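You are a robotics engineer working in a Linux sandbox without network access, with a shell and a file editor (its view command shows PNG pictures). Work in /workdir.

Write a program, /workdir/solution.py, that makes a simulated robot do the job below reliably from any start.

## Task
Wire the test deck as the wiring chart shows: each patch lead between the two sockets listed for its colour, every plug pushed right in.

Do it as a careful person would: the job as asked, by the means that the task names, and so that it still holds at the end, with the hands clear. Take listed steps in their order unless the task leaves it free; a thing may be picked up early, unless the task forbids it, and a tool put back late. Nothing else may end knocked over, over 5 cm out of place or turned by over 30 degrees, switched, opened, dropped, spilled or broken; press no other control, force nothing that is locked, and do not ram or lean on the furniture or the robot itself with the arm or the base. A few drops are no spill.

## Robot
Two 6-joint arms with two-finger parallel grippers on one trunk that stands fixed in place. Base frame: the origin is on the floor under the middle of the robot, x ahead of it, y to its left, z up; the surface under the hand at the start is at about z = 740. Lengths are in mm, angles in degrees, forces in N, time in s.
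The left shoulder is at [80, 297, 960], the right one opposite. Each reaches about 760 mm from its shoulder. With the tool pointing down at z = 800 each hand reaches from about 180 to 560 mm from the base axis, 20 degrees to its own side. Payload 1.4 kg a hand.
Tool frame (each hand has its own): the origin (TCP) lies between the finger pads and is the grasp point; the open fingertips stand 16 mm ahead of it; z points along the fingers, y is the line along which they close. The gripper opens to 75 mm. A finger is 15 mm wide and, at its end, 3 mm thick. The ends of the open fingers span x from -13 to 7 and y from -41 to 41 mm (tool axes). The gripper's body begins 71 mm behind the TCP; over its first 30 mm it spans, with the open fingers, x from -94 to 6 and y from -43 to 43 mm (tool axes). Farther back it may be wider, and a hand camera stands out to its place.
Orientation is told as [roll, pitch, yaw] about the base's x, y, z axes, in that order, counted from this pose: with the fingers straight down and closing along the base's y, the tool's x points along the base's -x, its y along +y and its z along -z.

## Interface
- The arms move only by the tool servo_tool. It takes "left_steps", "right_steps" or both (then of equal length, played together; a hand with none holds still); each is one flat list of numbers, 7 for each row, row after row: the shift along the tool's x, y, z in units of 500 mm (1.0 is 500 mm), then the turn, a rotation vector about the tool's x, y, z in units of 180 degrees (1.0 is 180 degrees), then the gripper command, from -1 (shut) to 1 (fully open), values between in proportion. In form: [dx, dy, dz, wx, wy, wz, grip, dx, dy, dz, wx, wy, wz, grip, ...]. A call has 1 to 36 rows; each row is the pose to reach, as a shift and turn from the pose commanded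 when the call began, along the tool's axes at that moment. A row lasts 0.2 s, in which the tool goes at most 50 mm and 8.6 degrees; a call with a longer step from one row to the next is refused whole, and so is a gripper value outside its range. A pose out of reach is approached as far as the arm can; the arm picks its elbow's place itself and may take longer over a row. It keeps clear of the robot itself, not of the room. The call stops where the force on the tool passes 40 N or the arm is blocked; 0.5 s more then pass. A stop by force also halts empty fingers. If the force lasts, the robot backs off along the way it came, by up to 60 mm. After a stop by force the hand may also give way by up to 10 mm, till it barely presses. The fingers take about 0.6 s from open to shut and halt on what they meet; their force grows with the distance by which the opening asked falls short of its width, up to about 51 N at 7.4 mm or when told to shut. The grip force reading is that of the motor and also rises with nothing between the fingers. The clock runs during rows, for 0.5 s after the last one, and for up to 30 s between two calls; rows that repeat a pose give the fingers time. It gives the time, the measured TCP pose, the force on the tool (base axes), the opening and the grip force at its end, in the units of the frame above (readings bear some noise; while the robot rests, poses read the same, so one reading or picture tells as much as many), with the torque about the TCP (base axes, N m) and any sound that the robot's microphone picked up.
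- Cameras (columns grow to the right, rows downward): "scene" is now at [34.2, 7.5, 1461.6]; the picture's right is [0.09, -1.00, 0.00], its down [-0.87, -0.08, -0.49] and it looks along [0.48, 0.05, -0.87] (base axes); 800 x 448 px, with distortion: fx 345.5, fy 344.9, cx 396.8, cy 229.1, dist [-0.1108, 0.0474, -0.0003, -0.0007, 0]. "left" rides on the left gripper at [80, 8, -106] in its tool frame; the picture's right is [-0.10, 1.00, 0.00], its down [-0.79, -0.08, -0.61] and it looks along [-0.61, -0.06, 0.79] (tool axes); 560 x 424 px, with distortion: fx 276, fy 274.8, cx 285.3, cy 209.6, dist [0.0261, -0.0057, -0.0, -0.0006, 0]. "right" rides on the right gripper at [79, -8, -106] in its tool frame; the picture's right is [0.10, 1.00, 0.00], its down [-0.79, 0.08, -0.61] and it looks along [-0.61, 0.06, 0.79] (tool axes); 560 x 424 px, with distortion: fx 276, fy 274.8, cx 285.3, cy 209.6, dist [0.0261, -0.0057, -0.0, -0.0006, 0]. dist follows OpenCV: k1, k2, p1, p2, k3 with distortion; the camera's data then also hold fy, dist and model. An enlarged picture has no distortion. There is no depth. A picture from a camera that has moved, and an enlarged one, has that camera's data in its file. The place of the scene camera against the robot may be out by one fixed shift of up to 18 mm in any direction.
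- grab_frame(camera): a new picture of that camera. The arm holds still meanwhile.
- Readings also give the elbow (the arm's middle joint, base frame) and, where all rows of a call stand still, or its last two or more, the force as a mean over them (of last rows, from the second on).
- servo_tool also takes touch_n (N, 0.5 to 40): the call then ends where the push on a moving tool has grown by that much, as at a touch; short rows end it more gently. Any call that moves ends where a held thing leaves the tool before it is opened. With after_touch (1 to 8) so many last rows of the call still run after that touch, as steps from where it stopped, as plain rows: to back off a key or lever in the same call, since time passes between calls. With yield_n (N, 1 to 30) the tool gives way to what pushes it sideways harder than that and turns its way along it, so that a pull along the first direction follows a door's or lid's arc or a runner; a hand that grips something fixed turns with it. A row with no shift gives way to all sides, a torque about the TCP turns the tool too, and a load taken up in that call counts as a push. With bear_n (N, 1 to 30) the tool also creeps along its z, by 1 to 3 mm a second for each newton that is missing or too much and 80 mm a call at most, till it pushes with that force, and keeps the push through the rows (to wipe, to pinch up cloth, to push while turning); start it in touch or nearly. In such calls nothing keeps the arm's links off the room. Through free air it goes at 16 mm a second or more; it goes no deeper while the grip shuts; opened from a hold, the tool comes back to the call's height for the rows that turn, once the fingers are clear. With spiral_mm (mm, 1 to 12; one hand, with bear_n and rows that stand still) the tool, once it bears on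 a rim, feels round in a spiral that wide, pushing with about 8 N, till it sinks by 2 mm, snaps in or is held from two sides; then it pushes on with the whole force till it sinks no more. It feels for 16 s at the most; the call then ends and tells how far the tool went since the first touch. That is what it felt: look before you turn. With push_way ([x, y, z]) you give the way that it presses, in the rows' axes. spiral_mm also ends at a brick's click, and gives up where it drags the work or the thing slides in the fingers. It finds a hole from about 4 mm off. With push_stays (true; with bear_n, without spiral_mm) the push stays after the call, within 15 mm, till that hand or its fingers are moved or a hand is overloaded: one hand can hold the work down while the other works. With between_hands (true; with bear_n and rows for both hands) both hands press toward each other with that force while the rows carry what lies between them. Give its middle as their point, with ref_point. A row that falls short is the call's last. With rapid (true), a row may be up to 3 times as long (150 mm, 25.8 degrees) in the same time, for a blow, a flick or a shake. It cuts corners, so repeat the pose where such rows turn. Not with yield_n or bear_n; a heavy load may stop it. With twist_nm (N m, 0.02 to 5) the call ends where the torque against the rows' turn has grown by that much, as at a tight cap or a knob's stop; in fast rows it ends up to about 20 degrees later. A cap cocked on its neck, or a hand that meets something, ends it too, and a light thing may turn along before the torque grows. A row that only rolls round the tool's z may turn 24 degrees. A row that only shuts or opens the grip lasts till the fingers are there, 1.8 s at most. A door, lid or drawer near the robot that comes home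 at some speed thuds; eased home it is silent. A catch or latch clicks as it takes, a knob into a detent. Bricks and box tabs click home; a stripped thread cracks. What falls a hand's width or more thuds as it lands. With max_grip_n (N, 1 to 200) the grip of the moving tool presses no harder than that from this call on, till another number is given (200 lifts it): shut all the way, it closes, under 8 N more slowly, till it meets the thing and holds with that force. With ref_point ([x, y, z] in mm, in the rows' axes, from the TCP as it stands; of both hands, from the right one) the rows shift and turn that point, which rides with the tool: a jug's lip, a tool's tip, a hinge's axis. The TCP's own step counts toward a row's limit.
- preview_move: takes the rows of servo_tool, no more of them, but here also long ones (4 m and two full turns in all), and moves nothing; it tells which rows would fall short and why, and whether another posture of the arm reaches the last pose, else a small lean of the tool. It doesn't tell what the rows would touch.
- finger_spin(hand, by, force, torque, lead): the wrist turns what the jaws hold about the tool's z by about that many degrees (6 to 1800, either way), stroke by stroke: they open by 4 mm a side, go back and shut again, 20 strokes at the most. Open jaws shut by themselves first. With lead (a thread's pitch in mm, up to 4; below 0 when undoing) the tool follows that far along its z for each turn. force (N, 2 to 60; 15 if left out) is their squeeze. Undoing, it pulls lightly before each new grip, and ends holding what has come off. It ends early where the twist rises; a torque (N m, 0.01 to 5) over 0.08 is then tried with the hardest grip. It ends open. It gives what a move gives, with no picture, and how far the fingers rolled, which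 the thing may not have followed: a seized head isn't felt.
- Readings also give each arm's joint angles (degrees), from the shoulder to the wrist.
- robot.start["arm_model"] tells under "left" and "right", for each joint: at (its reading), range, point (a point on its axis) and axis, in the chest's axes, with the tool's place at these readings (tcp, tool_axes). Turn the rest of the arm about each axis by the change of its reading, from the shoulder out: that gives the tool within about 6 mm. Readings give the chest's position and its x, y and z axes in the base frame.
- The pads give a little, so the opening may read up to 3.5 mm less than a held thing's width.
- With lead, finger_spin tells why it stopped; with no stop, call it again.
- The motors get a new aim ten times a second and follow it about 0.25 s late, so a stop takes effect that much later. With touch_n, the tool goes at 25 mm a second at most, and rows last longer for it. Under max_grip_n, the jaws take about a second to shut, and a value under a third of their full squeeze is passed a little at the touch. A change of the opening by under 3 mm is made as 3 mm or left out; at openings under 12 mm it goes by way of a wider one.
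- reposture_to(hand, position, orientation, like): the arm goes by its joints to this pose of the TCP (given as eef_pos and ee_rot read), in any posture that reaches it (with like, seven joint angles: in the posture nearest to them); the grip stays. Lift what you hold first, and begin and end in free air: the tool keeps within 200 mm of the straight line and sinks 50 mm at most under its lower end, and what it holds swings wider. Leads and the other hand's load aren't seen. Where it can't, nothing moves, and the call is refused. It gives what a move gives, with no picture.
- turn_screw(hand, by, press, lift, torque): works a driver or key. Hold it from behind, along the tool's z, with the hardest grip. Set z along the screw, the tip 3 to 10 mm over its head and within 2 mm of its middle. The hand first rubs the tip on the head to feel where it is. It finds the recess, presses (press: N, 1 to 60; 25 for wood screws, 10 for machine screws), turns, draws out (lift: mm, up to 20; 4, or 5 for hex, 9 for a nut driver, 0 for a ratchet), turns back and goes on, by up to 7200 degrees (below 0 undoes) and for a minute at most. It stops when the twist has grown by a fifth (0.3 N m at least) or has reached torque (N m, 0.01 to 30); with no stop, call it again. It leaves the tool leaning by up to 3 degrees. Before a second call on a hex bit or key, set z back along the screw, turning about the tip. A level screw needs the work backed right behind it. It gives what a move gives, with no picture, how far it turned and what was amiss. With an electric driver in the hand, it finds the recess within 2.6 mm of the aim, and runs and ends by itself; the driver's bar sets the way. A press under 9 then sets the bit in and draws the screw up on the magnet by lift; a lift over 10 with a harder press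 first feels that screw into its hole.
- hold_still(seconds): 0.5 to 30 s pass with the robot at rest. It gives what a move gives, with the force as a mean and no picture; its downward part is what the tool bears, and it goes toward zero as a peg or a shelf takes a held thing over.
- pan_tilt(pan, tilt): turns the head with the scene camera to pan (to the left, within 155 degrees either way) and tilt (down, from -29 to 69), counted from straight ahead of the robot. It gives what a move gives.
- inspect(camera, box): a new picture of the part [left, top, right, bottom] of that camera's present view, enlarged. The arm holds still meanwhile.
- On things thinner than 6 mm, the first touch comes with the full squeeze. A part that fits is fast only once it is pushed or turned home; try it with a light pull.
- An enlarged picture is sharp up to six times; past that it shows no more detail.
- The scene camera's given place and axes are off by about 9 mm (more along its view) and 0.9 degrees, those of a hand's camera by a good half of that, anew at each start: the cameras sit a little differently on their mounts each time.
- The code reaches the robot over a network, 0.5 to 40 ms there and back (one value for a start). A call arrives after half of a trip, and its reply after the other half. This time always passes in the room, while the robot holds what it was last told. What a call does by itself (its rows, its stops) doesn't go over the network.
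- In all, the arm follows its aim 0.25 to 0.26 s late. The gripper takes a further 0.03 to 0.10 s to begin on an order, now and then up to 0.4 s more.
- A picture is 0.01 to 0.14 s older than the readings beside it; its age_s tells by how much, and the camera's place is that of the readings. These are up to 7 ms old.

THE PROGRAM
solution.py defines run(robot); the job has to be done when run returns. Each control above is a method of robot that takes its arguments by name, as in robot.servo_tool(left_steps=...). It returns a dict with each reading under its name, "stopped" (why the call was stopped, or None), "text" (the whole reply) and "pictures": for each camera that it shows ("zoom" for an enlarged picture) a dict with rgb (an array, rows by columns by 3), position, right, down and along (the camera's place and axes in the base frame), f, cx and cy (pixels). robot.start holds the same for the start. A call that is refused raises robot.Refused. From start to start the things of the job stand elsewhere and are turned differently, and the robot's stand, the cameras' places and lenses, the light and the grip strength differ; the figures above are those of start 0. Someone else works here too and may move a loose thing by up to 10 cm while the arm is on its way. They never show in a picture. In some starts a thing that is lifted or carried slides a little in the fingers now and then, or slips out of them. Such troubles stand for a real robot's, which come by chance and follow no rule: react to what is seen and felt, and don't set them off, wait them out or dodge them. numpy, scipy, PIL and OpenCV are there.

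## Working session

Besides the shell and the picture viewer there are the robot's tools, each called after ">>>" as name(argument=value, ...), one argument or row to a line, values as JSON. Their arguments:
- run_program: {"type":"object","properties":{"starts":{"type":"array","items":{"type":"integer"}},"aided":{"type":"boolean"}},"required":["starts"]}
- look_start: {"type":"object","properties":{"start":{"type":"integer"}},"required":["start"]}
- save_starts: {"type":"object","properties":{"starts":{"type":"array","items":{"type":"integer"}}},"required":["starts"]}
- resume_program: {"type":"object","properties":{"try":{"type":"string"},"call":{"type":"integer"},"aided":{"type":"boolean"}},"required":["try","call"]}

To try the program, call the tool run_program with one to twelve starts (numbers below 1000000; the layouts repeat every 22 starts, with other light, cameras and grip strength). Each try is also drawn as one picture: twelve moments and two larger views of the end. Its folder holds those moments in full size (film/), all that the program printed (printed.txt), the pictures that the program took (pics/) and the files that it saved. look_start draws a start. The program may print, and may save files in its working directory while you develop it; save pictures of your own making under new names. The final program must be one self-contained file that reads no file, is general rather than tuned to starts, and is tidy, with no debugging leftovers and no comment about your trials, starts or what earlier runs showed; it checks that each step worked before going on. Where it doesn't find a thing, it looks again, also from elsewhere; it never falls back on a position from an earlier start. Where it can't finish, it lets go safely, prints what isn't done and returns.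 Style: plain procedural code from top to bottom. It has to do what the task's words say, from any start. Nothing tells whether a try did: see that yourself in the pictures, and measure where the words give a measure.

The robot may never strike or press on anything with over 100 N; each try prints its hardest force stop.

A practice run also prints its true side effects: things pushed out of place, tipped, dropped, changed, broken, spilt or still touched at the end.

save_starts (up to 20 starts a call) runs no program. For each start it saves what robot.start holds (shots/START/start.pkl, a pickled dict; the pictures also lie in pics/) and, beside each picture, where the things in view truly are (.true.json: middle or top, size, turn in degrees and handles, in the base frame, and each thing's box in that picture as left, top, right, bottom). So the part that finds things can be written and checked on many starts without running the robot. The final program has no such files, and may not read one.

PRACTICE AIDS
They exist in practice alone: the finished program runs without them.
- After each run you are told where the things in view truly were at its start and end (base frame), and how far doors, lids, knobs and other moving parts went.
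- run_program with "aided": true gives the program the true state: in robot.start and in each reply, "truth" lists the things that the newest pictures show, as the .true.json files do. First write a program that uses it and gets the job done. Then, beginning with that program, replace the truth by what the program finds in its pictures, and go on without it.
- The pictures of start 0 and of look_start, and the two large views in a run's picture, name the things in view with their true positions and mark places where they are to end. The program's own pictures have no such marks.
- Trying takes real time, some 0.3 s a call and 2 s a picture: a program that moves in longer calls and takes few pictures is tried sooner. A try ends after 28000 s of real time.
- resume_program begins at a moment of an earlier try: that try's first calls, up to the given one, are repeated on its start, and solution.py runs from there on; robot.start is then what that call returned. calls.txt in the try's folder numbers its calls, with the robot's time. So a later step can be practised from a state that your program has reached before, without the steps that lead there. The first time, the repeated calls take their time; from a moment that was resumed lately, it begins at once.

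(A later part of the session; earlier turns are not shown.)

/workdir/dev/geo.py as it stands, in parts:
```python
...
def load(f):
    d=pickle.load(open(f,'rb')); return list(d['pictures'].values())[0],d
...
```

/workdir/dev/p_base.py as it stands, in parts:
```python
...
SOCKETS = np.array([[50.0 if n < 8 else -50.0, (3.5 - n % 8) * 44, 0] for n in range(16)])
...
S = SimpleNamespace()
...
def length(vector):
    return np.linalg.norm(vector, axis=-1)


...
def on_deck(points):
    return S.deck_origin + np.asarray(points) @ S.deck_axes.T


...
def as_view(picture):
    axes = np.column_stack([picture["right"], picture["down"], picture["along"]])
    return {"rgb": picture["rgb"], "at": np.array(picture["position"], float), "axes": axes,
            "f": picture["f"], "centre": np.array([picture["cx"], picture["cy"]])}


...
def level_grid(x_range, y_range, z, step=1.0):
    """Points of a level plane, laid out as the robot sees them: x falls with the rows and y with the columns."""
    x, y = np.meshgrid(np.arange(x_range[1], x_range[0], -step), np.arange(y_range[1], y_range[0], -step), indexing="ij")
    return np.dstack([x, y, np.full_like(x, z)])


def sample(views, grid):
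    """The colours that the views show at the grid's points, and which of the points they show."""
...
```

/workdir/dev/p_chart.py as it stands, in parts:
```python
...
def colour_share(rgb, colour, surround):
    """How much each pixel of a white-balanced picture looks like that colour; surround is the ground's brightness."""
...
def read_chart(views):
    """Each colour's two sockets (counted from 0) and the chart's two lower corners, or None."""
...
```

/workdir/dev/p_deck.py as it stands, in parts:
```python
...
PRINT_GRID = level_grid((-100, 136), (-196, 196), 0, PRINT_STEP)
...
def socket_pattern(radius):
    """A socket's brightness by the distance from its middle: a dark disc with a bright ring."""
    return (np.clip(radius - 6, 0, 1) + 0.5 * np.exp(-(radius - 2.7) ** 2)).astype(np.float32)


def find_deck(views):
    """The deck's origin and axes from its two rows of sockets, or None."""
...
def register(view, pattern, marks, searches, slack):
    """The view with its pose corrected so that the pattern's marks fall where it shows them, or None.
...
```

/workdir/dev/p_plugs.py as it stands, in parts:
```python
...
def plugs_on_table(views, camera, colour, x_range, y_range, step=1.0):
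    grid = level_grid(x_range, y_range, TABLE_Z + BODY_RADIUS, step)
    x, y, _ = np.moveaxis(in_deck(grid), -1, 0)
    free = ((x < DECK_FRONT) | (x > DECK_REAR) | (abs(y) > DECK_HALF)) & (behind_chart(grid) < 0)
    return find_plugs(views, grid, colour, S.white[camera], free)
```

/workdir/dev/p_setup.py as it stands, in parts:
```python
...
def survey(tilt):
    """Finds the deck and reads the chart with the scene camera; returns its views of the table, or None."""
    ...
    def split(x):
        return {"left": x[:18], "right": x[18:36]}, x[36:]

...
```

View /workdir/dev/v.png

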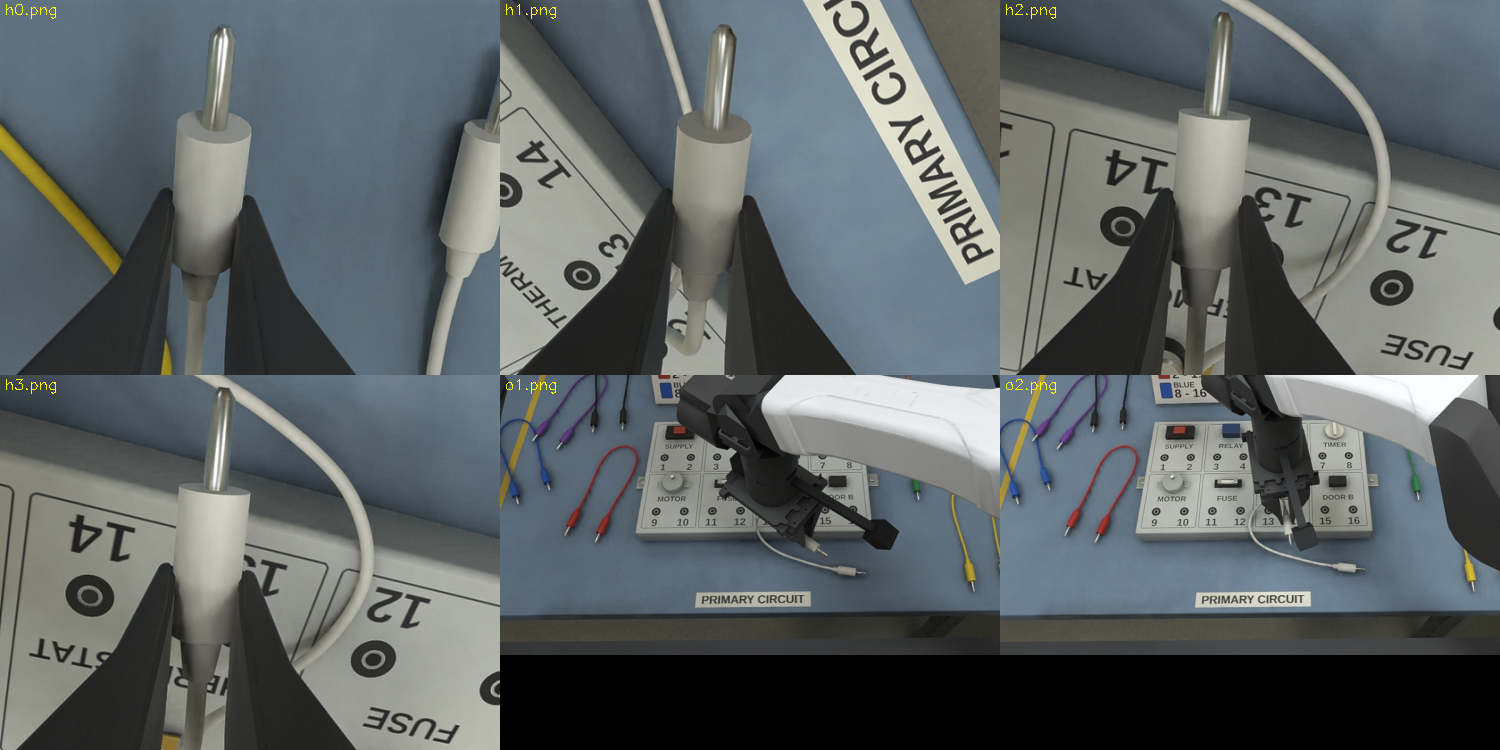

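View /workdir/runs/014_start26/film/10_107s.png

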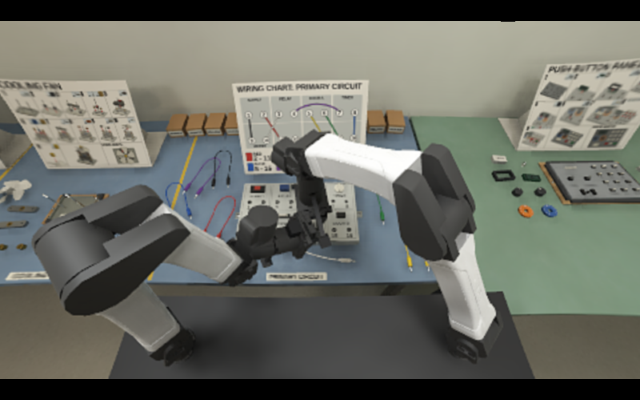

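```bash
cd /workdir; for r in 004 005 006 007 008 009 010 011; do echo "== $r"; grep -n "max_grip" runs/${r}_start4/calls.txt | cut -c1-200 | head -8; done; grep -l "max_grip" runs/0*_start4/solution.py; for r in 005 006 007 008 009 010 011; do echo == $r; wc -l runs/${r}_start4/printed.txt; done; head -c 1500 runs/014_start26/calls.txt
```

```text
== 004
== 005
== 006
== 007
== 008
== 009
== 010
== 011
runs/007_start4/solution.py
runs/008_start4/solution.py
runs/009_start4/solution.py
runs/010_start4/solution.py
== 005
19 runs/005_start4/printed.txt
== 006
60 runs/006_start4/printed.txt
== 007
16 runs/007_start4/printed.txt
== 008
22 runs/008_start4/printed.txt
== 009
26 runs/009_start4/printed.txt
== 010
29 runs/010_start4/printed.txt
== 011
18 runs/011_start4/printed.txt
1 2.4 s servo_tool
2 3.6 s pan_tilt
3 3.6 s grab_frame
4 3.7 s inspect
5 3.7 s inspect
6 3.7 s inspect
7 3.8 s inspect
8 3.8 s inspect
9 3.8 s inspect
10 3.8 s inspect
11 3.9 s inspect
12 3.9 s inspect
13 4.2 s inspect
14 16.1 s servo_tool
15 16.1 s inspect
16 18.2 s servo_tool
17 18.2 s inspect
18 21.4 s servo_tool
19 21.4 s inspect
20 23.6 s servo_tool
21 23.6 s inspect
22 25.1 s servo_tool
23 25.1 s inspect
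24 26.9 s servo_tool
25 26.9 s inspect
26 28.5 s servo_tool
27 28.5 s inspect
28 30.4 s servo_tool
29 30.4 s inspect
30 32.3 s servo_tool
31 32.3 s inspect
32 34.1 s servo_tool
33 34.1 s inspect
34 38.0 s servo_tool
35 42.2 s servo_tool
36 42.2 s inspect
37 45.1 s servo_tool
38 45.1 s inspect
39 48.3 s servo_tool
40 48.3 s inspect
41 50.9 s servo_tool
42 50.9 s inspect
43 52.4 s servo_tool
44 52.4 s inspect
45 54.2 s servo_tool
46 54.2 s inspect
47 56.0 s servo_tool
48 56.0 s inspect
49 57.9 s servo_tool
50 57.9 s inspect
51 59.8 s servo_tool
52 59.8 s inspect
53 61.5 s servo_tool
54 61.5 s inspect
55 66.2 s servo_tool
56 71.0 s servo_tool
57 71.0 s inspect
58 72.4 s servo_tool
59 72.4 s inspect
60 73.8 s servo_tool
61 74.7 s servo_tool
62 75.7 s servo_tool
63 76.6 s servo_tool
64 77.5 s servo_tool
65 79.2 s servo_tool
66 80.5 s servo_tool
67 81.7 s servo_tool
68 81.7 s inspect
69 86.2 s servo_tool
70 89.3 s servo_tool
71 89.4 s inspect
72 89.4 s inspect
73 93.0 s servo_tool
74 94.3 s servo_tool
75 95.2 s servo_tool
76 96.1 s servo_tool
77 97.0 s servo_tool
78 98.0 s se
```

```bash
cd /workdir; for r in 007 008 009; do echo "== $r"; sed -n '/^def run/,$p' runs/${r}_start4/solution.py | cut -c1-200; cut -c1-220 runs/${r}_start4/printed.txt; done
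```

```text
== 007
def run(robot):
    init(robot); S.scene=shot('scene','s0')['pictures']['scene']
    S.grip={'left':-1,'right':1.}
    R=ori(0,0,90)
    move('left',[385,300,900],R)
    move('left',[385,280,773],R,fix=1)
    grip('left',-1,n=2,max_grip_n=20)
    B=[200,100,380,235]
    shot('left','w0',B,col='red')
    r=move('left',[385,255,773],R,touch_n=4,step=3)
    shot('left','w1',B,col='red'); shot('scene','w1s',scene_box([385,260,770],134))
    p0=pose_of(S.r,'left')[0]; L=29
    def arc(b): return (p0+np.array([0,L*np.cos(np.radians(b))-L-2.5,L*np.sin(np.radians(b))]),R)
    r=path('left',[arc(b) for b in (0,8,16,24,32)],hold=1); show(r,'left')
    shot('left','w2',B,col='red'); shot('scene','w2s',scene_box([385,260,770],134))
    r=path('left',[arc(b) for b in (40,48,56,64)],hold=1); show(r,'left')
    shot('left','w3',B,col='red'); shot('scene','w3s',scene_box([385,260,770],134))
    grip('left',-1,n=2,max_grip_n=200)
    move('left',pose_of(S.r,'left')[0]+[0,15,40],R)
    shot('left','w4',B,col='red')
    move('left',[340,200,900],ori(0,0,0),hold=2)
    shot('right','side1z',[200,130,380,265],col='red')
move left [385. 300. 900.] n 14 real 5.24 t=46.0 left [387.4, 298.2, 904.1] [-1.4, -0.5, 89.2] F [-2.1, -1.2, -0.9] op 10.9 gf 56.4 j [-7.2, 13.7, 0.0, 106.6, 58.2, 90.3, 82.0] None []
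move left [385. 280. 773.] n 4 real 2.34 t=47.4 left [389.0, 280.7, 777.5] [-0.5, 0.3, 90.9] F [0.4, 0.6, 0.9] op 10.9 gf 56.4 j [-4.5, 28.3, 0.0, 119.3, 31.9, 89.7, 86.4] None []
move left [385. 280. 773.] n 1 real 1.33 t=48.1 left [385.8, 279.2, 773.2] [0.2, 0.0, 90.4] F [1.3, -0.1, 1.2] op 10.9 gf 55.4 j [-4.1, 29.0, 0.0, 119.4, 31.8, 90.0, 86.3] None []
grip -1 t=49.0 left [385.4, 279.1, 772.7] [0.2, 0.0, 90.4] F [0.8, 1.1, 1.0] op 10.9 gf 22.4 j [-4.1, 28.9, 0.0, 119.7, 31.6, 90.0, 86.3] None []
   truth w0 [([374.0, 291.0, 746.0], -1.0, 90), ([383.0, 272.0, 761.0], -2.0, 87)]
move left [385. 255. 773.] n 9 real 3.24 t=51.2 left [385.1, 278.8, 770.3] [0.3, -3.0, 90.7] F [0.5, 0.5, -0.2] op 10.9 gf 23.0 j [-2.4, 28.9, 0.0, 119.9, 31.4, 93.0, 88.2] stopped in row 8 (left hand): the force on the 
   truth w1 [([374.0, 291.0, 746.0], -1.0, 90), ([383.0, 272.0, 758.0], -2.0, 84)]
 t=52.9 left [381.9, 277.9, 778.4] [0.8, -1.4, 90.1] F [-0.6, 0.7, -1.5] op 10.9 gf 22.3 j [-3.1, 27.8, 0.0, 119.6, 33.4, 91.4, 87.0] None []
   truth w2 [([373.0, 290.0, 746.0], 6.0, 90), ([380.0, 272.0, 765.0], -2.0, 85)]
 t=54.5 left [383.6, 256.5, 798.2] [0.0, 1.5, 89.7] F [-1.3, -0.5, -0.7] op 10.9 gf 22.3 j [-0.8, 24.9, 0.0, 119.0, 36.3, 88.5, 88.8] None []
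   truth w3 [([366.0, 279.0, 746.0], 15.0, 90), ([381.0, 251.0, 785.0], -3.0, 88)]
grip -1 t=55.5 left [385.0, 255.7, 800.4] [-0.4, 1.5, 89.6] F [1.5, 0.4, -0.4] op 10.9 gf 56.0 j [-0.7, 24.4, 0.0, 118.9, 36.2, 88.5, 88.9] None []
move left [385.  270.7 840.4] n 2 real 1.52 t=56.4 left [384.4, 267.1, 838.4] [0.5, 1.1, 90.4] F [0.6, 0.4, -1.4] op 10.9 gf 55.6 j [-2.5, 20.0, 0.0, 114.8, 45.6, 88.9, 87.8] None []
   truth w4 [([361.0, 271.0, 746.0], 15.0, 90), ([382.0, 259.0, 825.0], -2.0, 88)]
move left [340. 200. 900.] n 13 real 5.79 t=60.0 left [341.4, 202.2, 900.6] [0.3, -0.1, 0.3] F [0.4, 1.3, -0.4] op 10.9 gf 56.4 j [16.9, 17.2, 0.0, 103.0, 59.8, 90.3, 17.1] None []
   truth side1z [([314.0, 264.0, 746.0], -84.0, 90), ([337.0, 207.0, 890.0], -92.0, 89)]
== 008
def run(robot):
    init(robot); S.scene=shot('scene','s0')['pictures']['scene']
    S.grip={'left':-1,'right':1.}
    move('right',[330,-150,930],ori(0,-50,90))
    yaw=-20; th=62
    R=ori(0,-th,yaw); fw=np.array([np.cos(np.radians(yaw)),np.sin(np.radians(yaw)),0]); up=np.array([0,0,1.])
    tip=np.array([366,105,770.]); off=R@np.array([29,0,10.])
    move('left',[330,130,900],R)
    move('left',tip-off+[0,0,10],R,fix=1)
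    B=[200,100,380,235]
    grip('left',-1,n=2,max_grip_n=6)
    shot('left','w0',B,col='red'); shot('right','r0')
    r=move('left',tip-off-[0,0,10],R,step=5)
    shot('left','w1',B,col='red')
    p0=pose_of(S.r,'left')[0]
    for k in range(4):
        r=S.robot.servo_tool(left_steps=[float(x) for i in (1,2,3) for x in list(R.T@(-fw*4*i-up*(0,0,1,2)[k]*i)/500)+[0,0,0,-1]]); S.r=r; show(r,'left')
        shot('left','w%d'%(k+2),B,col='red')
    shot('right','r1',[200,90,380,225])
    grip('left',-1,n=2,max_grip_n=200)
    move('left',pose_of(S.r,'left')[0]+[0,0,60],R)
    move('right',[330,-60,930],ori(0,-50,90))
    move('left',[340,200,900],ori(0,0,0),hold=2)
    shot('left','w6',B,col='red')
    shot('right','side1z',[200,130,380,265],col='red')
move right [ 330. -150.  930.] n 3 real 0.92 t=43.8 right [327.3, -150.6, 928.7] [0.8, -49.6, 89.5] F [-0.9, 0.5, -1.5] op 74.9 gf 0.1 j [10.8, 0.0, 0.0, 122.7, 45.6, 41.5, -73.8] None []
move left [330. 130. 900.] n 6 real 2.49 t=45.5 left [335.2, 129.0, 908.5] [-0.5, -63.1, -18.6] F [-0.1, -0.5, 1.6] op 10.9 gf 55.3 j [39.8, -19.1, 0.0, 159.7, -22.1, 108.3, 9.9] None []
move left [370.5 103.4 810.3] n 4 real 2.53 t=46.8 left [366.7, 102.5, 813.6] [-0.3, -63.2, -20.3] F [-3.5, 2.4, 4.5] op 10.9 gf 56.2 j [39.2, 20.5, 0.0, 158.8, -61.3, 106.5, 8.8] None []
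move left [370.5 103.4 810.3] n 1 real 1.31 t=47.5 left [373.3, 100.6, 813.3] [-0.6, -62.9, -20.0] F [-4.9, 1.0, 6.3] op 10.9 gf 55.7 j [38.5, 21.1, 0.0, 157.2, -60.1, 105.9, 8.6] None []
grip -1 t=48.4 left [373.5, 100.7, 813.4] [-0.8, -62.9, -19.8] F [-1.6, 0.6, 2.2] op 11.2 gf 7.7 j [38.4, 21.0, 0.0, 157.2, -60.1, 105.6, 8.6] None []
   truth w0 [([366.0, 231.0, 778.0], -139.0, 90), ([386.0, 104.0, 794.0], -112.0, 29)]
move left [370.5 103.4 790.3] n 5 real 2.41 t=50.0 left [382.4, 97.6, 803.1] [-1.7, -65.1, -18.3] F [-0.9, 0.2, 4.5] op 11.5 gf 8.2 j [38.2, 27.5, 0.0, 156.1, -67.6, 106.4, 8.6] None []
   truth w1 [([364.0, 228.0, 778.0], -139.0, 90), ([393.0, 102.0, 788.0], -113.0, 52)]
 t=51.1 left [375.5, 99.6, 803.2] [-2.4, -65.4, -17.7] F [2.4, -1.3, 2.1] op 11.5 gf 8.9 j [38.8, 27.5, 0.0, 157.9, -69.6, 106.7, 9.0] None []
   truth w2 [([364.0, 228.0, 778.0], -139.0, 90), ([387.0, 106.0, 788.0], -113.0, 53)]
 t=52.3 left [364.0, 104.5, 802.0] [-2.2, -65.2, -17.8] F [1.9, -1.4, 0.7] op 11.5 gf 9.2 j [39.7, 27.2, 0.0, 160.6, -71.7, 107.7, 9.4] None []
   truth w3 [([364.0, 228.0, 778.0], -139.0, 90), ([376.0, 111.0, 787.0], -113.0, 55)]
 t=53.4 left [354.1, 108.3, 801.0] [-2.4, -65.4, -17.5] F [1.2, 0.4, 4.7] op 11.5 gf 8.8 j [40.6, 27.3, 0.0, 162.9, -74.1, 108.5, 9.9] None []
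   truth w4 [([364.0, 228.0, 778.0], -139.0, 90), ([367.0, 115.0, 787.0], -113.0, 56)]
 t=54.6 left [343.8, 110.8, 800.4] [-3.5, -66.4, -16.2] F [2.7, -1.1, 6.4] op 11.5 gf 8.8 j [42.1, 29.1, 0.0, 165.4, -79.4, 110.1, 10.7] None []
   truth w5 [([364.0, 228.0, 778.0], -139.0, 90), ([357.0, 118.0, 787.0], -113.0, 56)]
grip -1 t=55.6 left [343.6, 110.9, 800.4] [-3.4, -66.6, -16.2] F [1.7, -0.9, 5.3] op 10.9 gf 56.0 j [42.2, 29.3, 0.0, 165.5, -79.7, 110.4, 10.7] None []
move left [343.6 110.9 860.4] n 2 real 1.44 t=56.5 left [328.5, 120.8, 825.1] [4.7, -54.4, -24.2] F [0.1, 0.0, -1.7] op 10.9 gf 55.9 j [42.0, 4.1, 0.0, 160.7, -37.0, 109.0, 10.9] None []
move right [330. -60. 930.] n 3 real 1.16 t=57.6 right [325.9, -62.6, 930.1] [0.6, -50.5, 89.9] F [-1.1, -0.7, 0.2] op 74.9 gf 0.0 j [27.1, 2.1, 0.0, 122.3, 27.2, 46.3, -51.5] None []
move left [340. 200. 900.] n 9 real 4.72 t=60.3 left [340.4, 199.8, 906.3] [-0.8, -1.2, -1.0] F [-2.4, 0.4, -0.4] op 10.9 gf 56.6 j [17.1, 15.5, 0.0, 103.6, 59.5, 89.6, 16.1] None []
   truth w6 [([368.0, 233.0, 778.0], -137.0, 90), ([338.0, 203.0, 901.0], -90.0, 121)]
   truth side1z [([368.0, 233.0, 778.0], -137.0, 90), ([338.0, 203.0, 901.0], -90.0, 121)]
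== 009
def run(robot):
    init(robot); S.scene=shot('scene','s0')['pictures']['scene']
    S.grip={'left':-1,'right':1.}
    E=np.array([300,110,880.]); R=ori(0,0,-20); Rh=ori(0,-90,55)
    move('left',E-R@[55,0,-8]+[0,0,100],R)
    move('left',E-R@[55,0,-8],R)
    ph=E+Rh@[-6,7,2]
    move('right',ph-Rh@[0,0,60],Rh,g=-1)
    move('right',ph,Rh,fix=2)
    B=[200,100,380,235]
    grip('left',-1,n=2,max_grip_n=8)
    shot('left','w0',col='red'); shot('right','r0')
    move('left',E-R@[19,0,-8],R,fix=1)
    shot('left','w1',B,col='red'); shot('right','r1',[190,110,370,245]); shot('scene','s1',scene_box(E,200))
    for k,z in enumerate((12,24,36,48)):
        move('left',E-R@[19,0,z],R,step=6); show(S.r,'right')
        shot('left','w%d'%(k+2),B,col='red')
        shot('right','r%d'%(k+2),[190,110,370,245])
    grip('left',-1,n=2,max_grip_n=200)
    move('left',E-R@[55,0,48],R)
    shot('left','w6',B,col='red')
move left [351.7  91.2 972. ] n 7 real 3.26 t=44.5 left [353.3, 93.8, 977.9] [0.4, -1.8, -19.3] F [-2.2, 1.3, -1.6] op 10.9 gf 56.4 j [33.8, 27.9, 0.0, 70.0, 80.6, 90.8, 14.4] None []
move left [351.7  91.2 872. ] n 4 real 2.26 t=45.9 left [353.6, 86.6, 876.8] [-0.2, -0.3, -20.0] F [-0.7, 1.0, 0.6] op 10.9 gf 56.4 j [34.2, 32.2, 0.0, 86.8, 60.8, 89.9, 14.2] None []
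move right [261.   66.5 886. ] n 8 real 2.31 t=48.0 right [266.3, 52.2, 895.0] [-14.9, -85.3, 74.0] F [1.0, -0.2, 1.9] op 0.0 gf 39.6 j [60.2, 22.2, 0.0, 159.6, -87.2, 91.2, -1.1] None []
move right [295.4 115.7 886. ] n 3 real 1.20 t=49.1 right [295.5, 115.7, 887.7] [-9.7, -89.5, 64.6] F [-0.5, -1.3, 1.3] op 0.0 gf 39.2 j [63.4, 34.8, 0.0, 143.3, -87.5, 98.5, 0.0] None []
move right [295.4 115.7 886. ] n 1 real 0.76 t=49.8 right [295.3, 115.9, 887.8] [-9.0, -89.5, 64.0] F [-0.5, -2.1, 1.8] op 0.0 gf 39.9 j [63.5, 34.8, 0.0, 143.2, -87.5, 98.5, 0.0] None []
move right [295.4 115.7 886. ] n 1 real 0.60 t=50.5 right [295.7, 116.6, 887.8] [-9.2, -89.6, 64.2] F [-0.5, -0.7, 1.1] op 0.0 gf 39.6 j [63.4, 34.9, 0.0, 143.0, -87.5, 98.4, 0.0] None []
grip -1 t=51.5 left [352.7, 87.0, 875.2] [-0.4, 0.1, -20.2] F [0.2, -0.3, 1.0] op 11.5 gf 7.7 j [34.2, 32.4, 0.0, 86.8, 60.8, 89.6, 14.0] None []
   truth w0 [([371.0, 235.0, 778.0], 26.0, 87), ([352.0, 97.0, 865.0], -113.0, 90)]
move left [317.9 103.5 872. ] n 2 real 1.37 t=52.4 left [318.8, 104.3, 867.0] [0.0, 1.3, -20.4] F [1.6, -1.8, -0.2] op 11.5 gf 8.3 j [35.0, 26.2, 0.0, 98.7, 56.4, 89.7, 14.6] None []
move left [317.9 103.5 872. ] n 1 real 1.34 t=53.1 left [316.4, 104.0, 870.8] [0.2, 0.3, -20.0] F [1.2, -0.9, 0.8] op 11.5 gf 8.3 j [35.4, 24.7, 0.0, 99.7, 55.9, 90.1, 15.3] None []
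   truth w1 [([361.0, 231.0, 778.0], -165.0, 90), ([316.0, 115.0, 860.0], -112.0, 90)]
move left [317.9 103.5 892. ] n 4 real 2.18 t=54.6 left [314.7, 105.0, 888.3] [0.1, 0.2, -20.1] F [0.1, 0.8, -1.3] op 11.5 gf 7.9 j [35.4, 22.9, 0.0, 98.0, 59.2, 90.1, 15.3] None []
 t=54.6 right [295.6, 116.8, 888.4] [21.8, -89.7, 33.0] F [1.2, 0.0, 1.3] op 0.0 gf 39.7 j [63.5, 34.9, 0.0, 143.0, -87.6, 98.7, 0.2] None []
   truth w2 [([362.0, 231.0, 778.0], -165.0, 90), ([314.0, 116.0, 878.0], -112.0, 90)]
move left [317.9 103.5 904. ] n 3 real 2.15 t=56.0 left [317.3, 105.9, 900.5] [0.9, 0.2, -20.2] F [1.0, -0.3, -3.3] op 11.5 gf 8.2 j [35.4, 22.8, 0.0, 95.4, 62.3, 90.8, 15.2] None []
 t=56.0 right [298.3, 118.3, 897.9] [165.0, -88.1, -110.8] F [0.2, -0.9, 2.8] op 0.0 gf 39.5 j [63.5, 34.9, 0.0, 142.7, -89.5, 99.3, 0.2] None []
   truth w3 [([364.0, 232.0, 778.0], -164.0, 90), ([317.0, 117.0, 889.0], -113.0, 85)]
move left [317.9 103.5 916. ] n 3 real 2.00 t=57.2 left [318.0, 106.1, 909.8] [1.0, 0.5, -20.0] F [-0.5, 1.0, -5.0] op 11.5 gf 8.9 j [35.3, 22.6, 0.0, 93.5, 64.6, 90.8, 15.3] None []
 t=57.2 right [299.5, 118.5, 899.1] [165.2, -87.8, -111.4] F [0.4, -1.4, 3.0] op 0.0 gf 39.4 j [63.5, 34.9, 0.0, 142.5, -89.6, 99.7, 0.2] None []
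   truth w4 [([366.0, 233.0, 778.0], -162.0, 90), ([319.0, 117.0, 894.0], -112.0, 69)]
move left [317.9 103.5 928. ] n 4 real 2.59 t=58.6 left [319.0, 99.0, 938.0] [-1.4, -1.1, -20.0] F [-0.2, 0.8, -1.6] op 11.5 gf 9.2 j [35.2, 20.7, 0.0, 89.4, 68.5, 88.9, 15.2] None []
 t=58.6 right [299.6, 118.4, 895.6] [161.7, -88.7, -107.9] F [-0.4, -1.1, 1.1] op 0.0 gf 39.3 j [63.5, 34.9, 0.0, 142.4, -88.6, 99.7, 0.2] None []
   truth w5 [([367.0, 234.0, 779.0], 145.0, 81), ([321.0, 108.0, 919.0], -106.0, 43)]
grip -1 t=59.5 left [319.4, 98.4, 939.5] [-1.6, -1.4, -20.0] F [1.2, -0.3, -0.3] op 10.9 gf 55.7 j [35.2, 20.4, 0.0, 89.4, 68.4, 88.8, 15.2] None []
move left [351.7  91.2 928. ] n 2 real 1.28 t=60.5 left [349.5, 89.8, 934.0] [-1.1, -1.0, -19.8] F [-1.5, 0.9, -0.5] op 10.9 gf 56.1 j [33.9, 27.8, 0.0, 80.1, 70.8, 89.2, 14.1] None []
   truth w6 [([368.0, 233.0, 779.0], 141.0, 83), ([349.0, 97.0, 916.0], -106.0, 44)]
```

```bash
cd /workdir; python3 - <<'E'
import cv2,numpy as np
a=cv2.imread('runs/014_start28/pics/003_scene.png'); print(a.shape)
cv2.imwrite('dev/v.png',cv2.resize(a,None,fx=1.8,fy=1.8,interpolation=cv2.INTER_CUBIC))
E
ls shots | tr '\n' ' '; python3 - <<'E'
import json,glob
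for k in range(22):
    fs=glob.glob(f'/workdir/shots/{k}/pics/*scene*.true.json')
    if not fs: continue
    t=json.load(open(fs[0])); t=t if isinstance(t,list) else t.get('things',t)
    print(k,[(x['name'].split()[0],[round(v) for v in x['centre'][:2]]) for x in t if 'plug' in x['name']])
E
```

```text
(448, 800, 3)
0 1 10 11 12 13 14 15 16 17 18 19 2 20 21 3 4 5 6 7 8 9 0 [('blue', [436, 484]), ('blue', [416, 436]), ('red', [273, 423]), ('red', [270, 371]), ('white', [303, -151]), ('white', [273, -193]), ('yellow', [345, -230]), ('yellow', [327, -282]), ('purple', [527, 523]), ('purple', [534, 471])]
1 [('blue', [289, 420]), ('blue', [291, 368]), ('red', [396, 297]), ('red', [370, 253]), ('white', [305, -193]), ('white', [301, -245]), ('yellow', [441, -343]), ('yellow', [429, -394]), ('purple', [418, 392]), ('purple', [427, 341])]
2 [('blue', [309, 492]), ('blue', [325, 443]), ('red', [230, 366]), ('red', [248, 317]), ('white', [325, -196]), ('white', [298, -240]), ('yellow', [386, -252]), ('yellow', [382, -304]), ('purple', [562, 462]), ('purple', [550, 412])]
3 [('blue', [368, 496]), ('blue', [396, 452]), ('red', [301, 308]), ('red', [287, 258]), ('white', [279, -181]), ('white', [274, -232]), ('yellow', [417, -262]), ('yellow', [431, -312]), ('purple', [540, 471]), ('purple', [543, 419])]
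4 [('blue', [427, 469]), ('blue', [451, 423]), ('red', [371, 360]), ('red', [359, 310]), ('white', [402, -174]), ('white', [374, -217]), ('yellow', [276, -261]), ('yellow', [276, -313]), ('purple', [552, 459]), ('purple', [535, 411])]
5 [('blue', [367, 469]), ('blue', [383, 419]), ('red', [272, 247]), ('red', [273, 195]), ('white', [302, -249]), ('white', [323, -297]), ('yellow', [408, -336]), ('yellow', [381, -380]), ('purple', [649, 393]), ('purple', [632, 344])]
6 [('blue', [273, 340]), ('blue', [272, 288]), ('red', [335, 211]), ('red', [311, 165]), ('white', [290, -284]), ('white', [281, -335]), ('yellow', [435, -422]), ('yellow', [465, -465]), ('purple', [586, 301]), ('purple', [572, 251])]
7 [('blue', [342, 322]), ('blue', [324, 273]), ('red', [313, 185]), ('red', [283, 142]), ('white', [379, -337]), ('white', [367, -387]), ('yellow', [306, -441]), ('yellow', [294, -492]), ('purple', [548, 358]), ('purple', [527, 311])]
8 [('blue', [411, 359]), ('blue', [443, 318]), ('red', [269, 220]), ('red', [267, 168]), ('white', [302, -272]), ('white', [287, -322]), ('yellow', [368, -371]), ('yellow', [381, -423]), ('purple', [522, 348]), ('purple', [530, 297])]
9 [('blue', [418, 338]), ('blue', [412, 287]), ('red', [364, 241]), ('red', [359, 189]), ('white', [290, -205]), ('white', [295, -256]), ('yellow', [421, -394]), ('yellow', [442, -442]), ('purple', [550, 390]), ('purple', [526, 344])]
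10 [('blue', [380, 491]), ('blue', [374, 439]), ('red', [364, 343]), ('red', [382, 294]), ('white', [342, -177]), ('white', [310, -218]), ('yellow', [421, -298]), ('yellow', [436, -347]), ('black', [526, 346]), ('black', [522, 295])]
11 [('blue', [358, 544]), ('blue', [351, 493]), ('red', [282, 365]), ('red', [303, 318]), ('white', [331, -126]), ('white', [315, -176]), ('yellow', [420, -217]), ('yellow', [435, -267]), ('purple', [538, 508]), ('purple', [531, 457])]
12 [('blue', [389, 464]), ('blue', [420, 423]), ('red', [323, 389]), ('red', [344, 341]), ('white', [383, -178]), ('white', [380, -229]), ('yellow', [292, -227]), ('yellow', [271, -274]), ('purple', [618, 438]), ('purple', [604, 388])]
13 [('blue', [361, 368]), ('blue', [348, 318]), ('red', [277, 145]), ('red', [286, 94]), ('white', [413, -276]), ('white', [397, -326]), ('yellow', [288, -296]), ('yellow', [302, -346]), ('purple', [615, 300]), ('purple', [614, 246])]
14 [('blue', [305, 399]), ('blue', [315, 348]), ('red', [437, 325]), ('red', [460, 279]), ('white', [403, -243]), ('white', [394, -295]), ('yellow', [275, -330]), ('yellow', [287, -380]), ('purple', [565, 432]), ('purple', [560, 365])]
15 [('blue', [240, 375]), ('blue', [236, 324]), ('red', [264, 265]), ('red', [251, 215]), ('white', [360, -310]), ('white', [368, -361]), ('yellow', [286, -399]), ('yellow', [275, -449]), ('purple', [607, 349]), ('purple', [581, 304])]
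16 [('blue', [367, 302]), ('blue', [341, 257]), ('red', [314, 214]), ('red', [320, 163]), ('white', [310, -332]), ('white', [291, -380]), ('yellow', [377, -349]), ('yellow', [373, -401]), ('purple', [479, 304]), ('purple', [505, 259])]
17 [('blue', [354, 471]), ('blue', [364, 420]), ('red', [275, 265]), ('red', [287, 215]), ('white', [399, -251]), ('white', [392, -303]), ('yellow', [288, -176]), ('yellow', [313, -221]), ('purple', [582, 499]), ('purple', [563, 451])]
18 [('blue', [310, 466]), ('blue', [314, 414]), ('red', [377, 330]), ('red', [386, 278]), ('white', [302, -166]), ('white', [276, -211]), ('yellow', [440, -282]), ('yellow', [420, -330]), ('purple', [645, 336]), ('black', [576, 328])]
19 [('blue', [338, 537]), ('blue', [327, 486]), ('red', [365, 430]), ('red', [338, 386]), ('white', [455, -149]), ('white', [441, -198]), ('yellow', [352, -167]), ('yellow', [332, -215]), ('purple', [621, 500]), ('purple', [604, 451])]
20 [('blue', [359, 401]), ('blue', [382, 355]), ('red', [334, 223]), ('red', [330, 172]), ('white', [346, -220]), ('white', [328, -269]), ('yellow', [435, -332]), ('yellow', [462, -374]), ('black', [591, 301]), ('black', [612, 253])]
21 [('blue', [401, 398]), ('blue', [381, 350]), ('red', [324, 286]), ('red', [309, 237]), ('white', [301, -226]), ('white', [285, -275]), ('yellow', [425, -253]), ('yellow', [413, -303]), ('purple', [618, 419]), ('purple', [609, 368])]
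```

View /workdir/dev/v.png

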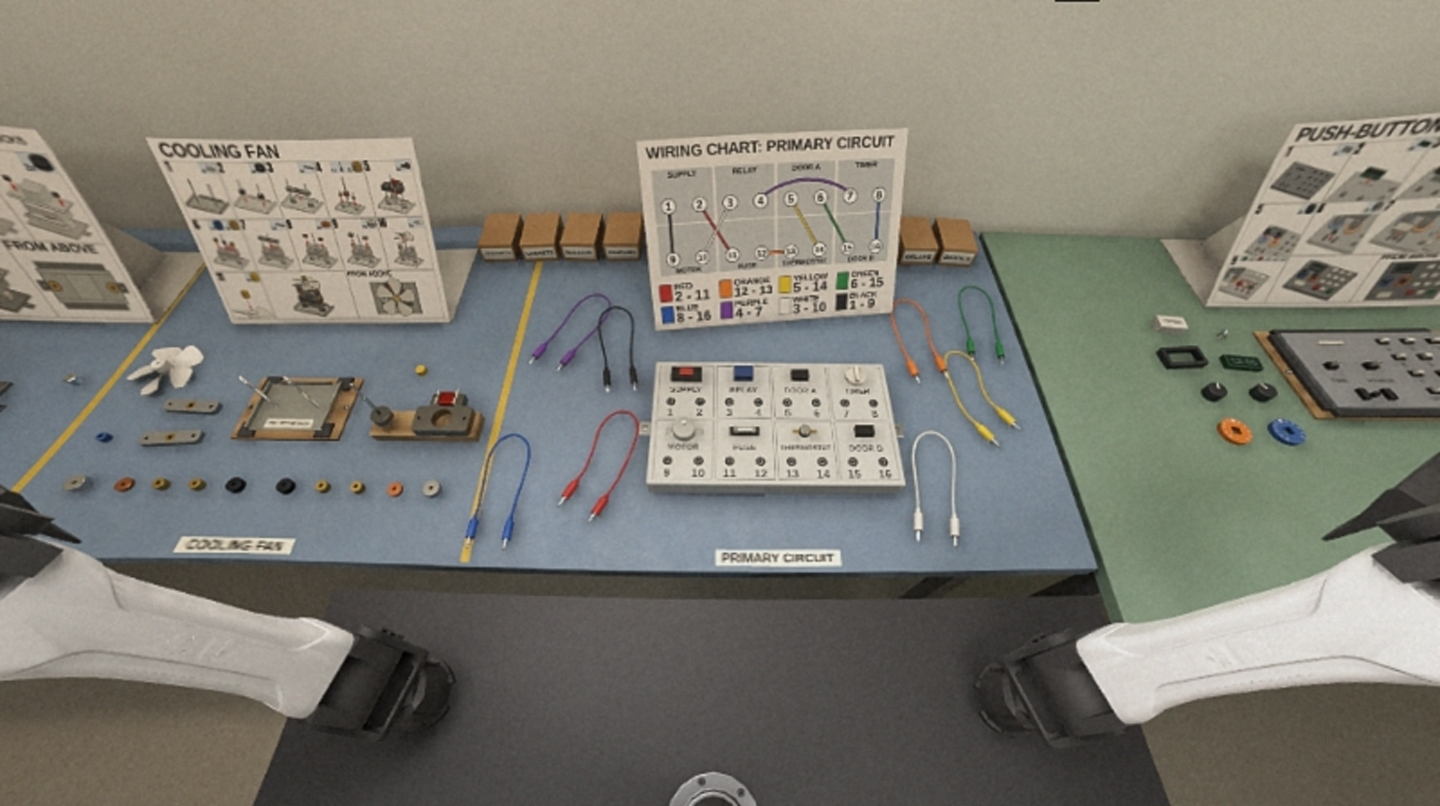

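```bash
cd /workdir; cat dev/t10.py; sed -n 1,60p dev/p_chart.py; python3 - <<'E'
import pickle
d=pickle.load(open('/workdir/runs/014_start28/state.pkl','rb'))
print(d['chart_corners'],d['white'],d['deck_origin'],d['wiring'])
E
```

```text
exec(''.join(open(f'dev/p_{n}.py').read() for n in('base','deck','chart','arm','setup','dbg')))
log=print
for s in (26,27,28,29):
    o=pickle.load(open(f'runs/013_start{s}/survey.pkl','rb'))
    V=[as_view(c) for k,c in o.items() if 'tile' in k]
    S.deck_origin,S.deck_axes=find_deck(V)
    close=register(as_view(o['deck']), socket_pattern(np.min([length(PRINT_GRID - socket) for socket in SOCKETS], 0)), SOCKETS, (7, 3), (20, 3))
    V=[{**v,'at':close['at'],'axes':close['axes']} for v in V]
    S.deck_print=grey(sample([close], on_deck(PRINT_GRID))[0])
    r=read_chart(V); print(r[0]['red'],in_deck(r[1]).ravel())
    S.errors={h:USUAL_ERRORS*1. for h in SIDE}; S.base=np.zeros(4); sight=[]; tips={}
    t=time.time()
    for h in SIDE:
        views=[];k=0;out=[]
        for n,c in o.items():
            if not n.startswith(h): continue
            S.now=c['state']; v=as_view(c); p,R,_=chain(h,joints_now(h)); v={**v,'at':R.T@(v['at']-p),'axes':R.T@v['axes']}; views.append(v)
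            g=placed(v,*pose(h),S.errors[h][12:]); seen=register(g,S.deck_print,MARKS,(12,6,3) if k else (55,12,6,3),(20,8))
            out.append(None if seen is None else '%d:%.0f'%(seen['matched'],length(seen['at']-g['at'])))
            if seen is not None and seen['matched']>=(15 if k else 24):
                sight.append((h,joints_now(h),v,seen)); k+=1
                if k in(1,3): fit_errors(sight,{})
        print(h,out); tips[h]=(views[0],fingertips(views))
    fit_errors(sight,{}); print(' no tips',S.errors['left'][12:],S.errors['right'][12:])
    fit_errors(sight,tips); print(time.time()-t)


# ---------------------------------------------------------------- colours and the chart

# Each colour's hue, the hues that it spans to either side, and its least saturation.
HUES = {"red": (0, 14, 0.3), "orange": (25, 11, 0.45), "yellow": (49, 12, 0.4), "green": (138, 35, 0.25),
        "blue": (220, 20, 0.42), "purple": (278, 30, 0.22)}
COLOURS = list(HUES) + ["white", "black"]


def colour_share(rgb, colour, surround):
    """How much each pixel of a white-balanced picture looks like that colour; surround is the ground's brightness."""
    hue, _, top = np.moveaxis(cv2.cvtColor(rgb.astype(np.float32), cv2.COLOR_RGB2HSV), -1, 0)
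    strength = (top - rgb.min(2)) / (top + 0.04)
    if colour == "white":
        return ramp(rgb.min(2) / surround, 1.05, 1.35) * ramp(strength, 0.35, 0.2)
    if colour == "black":
        return ramp(top / surround, 0.7, 0.45) * ramp(strength, 0.35, 0.2)
    middle, width, least = HUES[colour]
    return ramp(abs((hue - middle + 180) % 360 - 180), 1.3 * width, 0.7 * width) * ramp(strength, least - 0.06, least + 0.1)


def number_shape(ink):
    """A printed number, cut to its bounds and brought to a standard size, with its width over its height."""
    _, parts, boxes, _ = cv2.connectedComponentsWithStats((ink > 0.5).astype(np.uint8))
    digits = np.isin(parts, [n for n, box in enumerate(boxes) if n and box[3] > 28 and box[2] > 8])
    if not digits.any():
        return np.zeros(576), 1.0
    x, y, width, height = cv2.boundingRect(digits.astype(np.uint8))
    shape = cv2.GaussianBlur(cv2.resize(ink[y:y + height, x:x + width], (24, 24), interpolation=cv2.INTER_AREA), (0, 0), 1).ravel()
    shape -= shape.mean()
    return shape / (length(shape) + 1e-6), width / height


def ink_of(picture):
    light = picture.mean(2)
    return ramp(light, np.percentile(light, 80), np.percentile(light, 3)).astype(np.float32)


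def find_swatches(picture):
    """The middles of the legend's eight colour fields, upper row first, in a picture of 2 pixels a mm."""
    low = cv2.GaussianBlur(picture.min(2), (0, 0), 0.7)
    paper = cv2.morphologyEx(low, cv2.MORPH_CLOSE, np.ones((61, 61)))
    for level in (0.85, 0.9, 0.8, 0.75, 0.7):
        outlines, _ = cv2.findContours((low < level * paper).astype(np.uint8), cv2.RETR_LIST, cv2.CHAIN_APPROX_SIMPLE)
        found = []
        for outline in outlines:
            middle, sides, _ = cv2.minAreaRect(outline)
            _, _, width, height = cv2.boundingRect(outline)
            boxlike = cv2.contourArea(outline) > 0.85 * sides[0] * sides[1]
            if boxlike and 30 < width < 60 and 50 < height < 85 and all(np.hypot(*np.subtract(middle, m)) > 20 for m in found):
                found.append(middle)
        if len(found) == 8:
            found = np.array(found)
            slope = np.linalg.svd(found - found.mean(0))[2][0]
            rows = found[np.argsort(found[:, 1] - found[:, 0] * slope[1] / slope[0])].reshape(2, 4, 2)
            return np.vstack([row[np.argsort(row[:, 0])] for row in rows])
    return None


[[ 663.4582164   100.51761188  740.        ]
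 [ 708.14647405 -324.60035626  740.        ]] {'scene': array([202., 195., 180.], dtype=float32), 'left': array([212.5, 200.5, 184.5], dtype=float32), 'right': array([206., 196., 178.], dtype=float32)} [441.6875 -89.5625 772.    ] {'red': (np.int64(1), np.int64(10)), 'orange': (np.int64(11), np.int64(12)), 'yellow': (np.int64(4), np.int64(13)), 'green': (np.int64(5), np.int64(14)), 'blue': (np.int64(7), np.int64(15)), 'purple': (np.int64(3), np.int64(6)), 'white': (np.int64(2), np.int64(9)), 'black': (np.int64(0), np.int64(8))}
```

```bash
cd /workdir; cat > dev/t11.py <<'E'
exec(''.join(open(f'dev/p_{n}.py').read() for n in('base','deck','chart','plugs','arm','setup','dbg')))
log=print
ims=[]
for r,s in [(12,22),(12,23),(12,24),(12,25),(13,26),(13,27),(13,28),(13,29)]:
    o=pickle.load(open(f'runs/0{r}_start{s}/survey.pkl','rb'))
    V=[as_view(c) for k,c in o.items() if 'tile' in k]
    S.deck_origin,S.deck_axes=find_deck(V)
    close=register(as_view(o['deck']), socket_pattern(np.min([length(PRINT_GRID - socket) for socket in SOCKETS], 0)), SOCKETS, (7, 3), (20, 3))
    V=[{**v,'at':close['at'],'axes':close['axes']} for v in V]
    picture = sample([close], on_deck(PRINT_GRID))[0]
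    S.white={'scene':np.median(picture[60:-60, 60:-60].reshape(-1, 3), 0)}
    S.wiring,S.chart_corners=read_chart(V)
    print(s); 
    for c in sys.argv[1:]: plugs_on_table(V,'scene',c,(170,760),(-560,660))
    if s==28:
        g=level_grid((170,760),(-560,660),746); p=sample(V,g)[0]/S.white['scene']
        sh=colour_share(p,'yellow',None)
        cv2.imwrite('dev/v.png',np.vstack([np.clip(p*200,0,255)[:,:,::-1],np.dstack([sh*255]*3)]).astype(np.uint8))
E
python3 dev/t11.py yellow
```

```text
Traceback (most recent call last):
  File "/workdir/dev/t11.py", line 8, in <module>
    close=register(as_view(o['deck']), socket_pattern(np.min([length(PRINT_GRID - socket) for socket in SOCKETS], 0)), SOCKETS, (7, 3), (20, 3))
                           ~^^^^^^^^
KeyError: 'deck'
```

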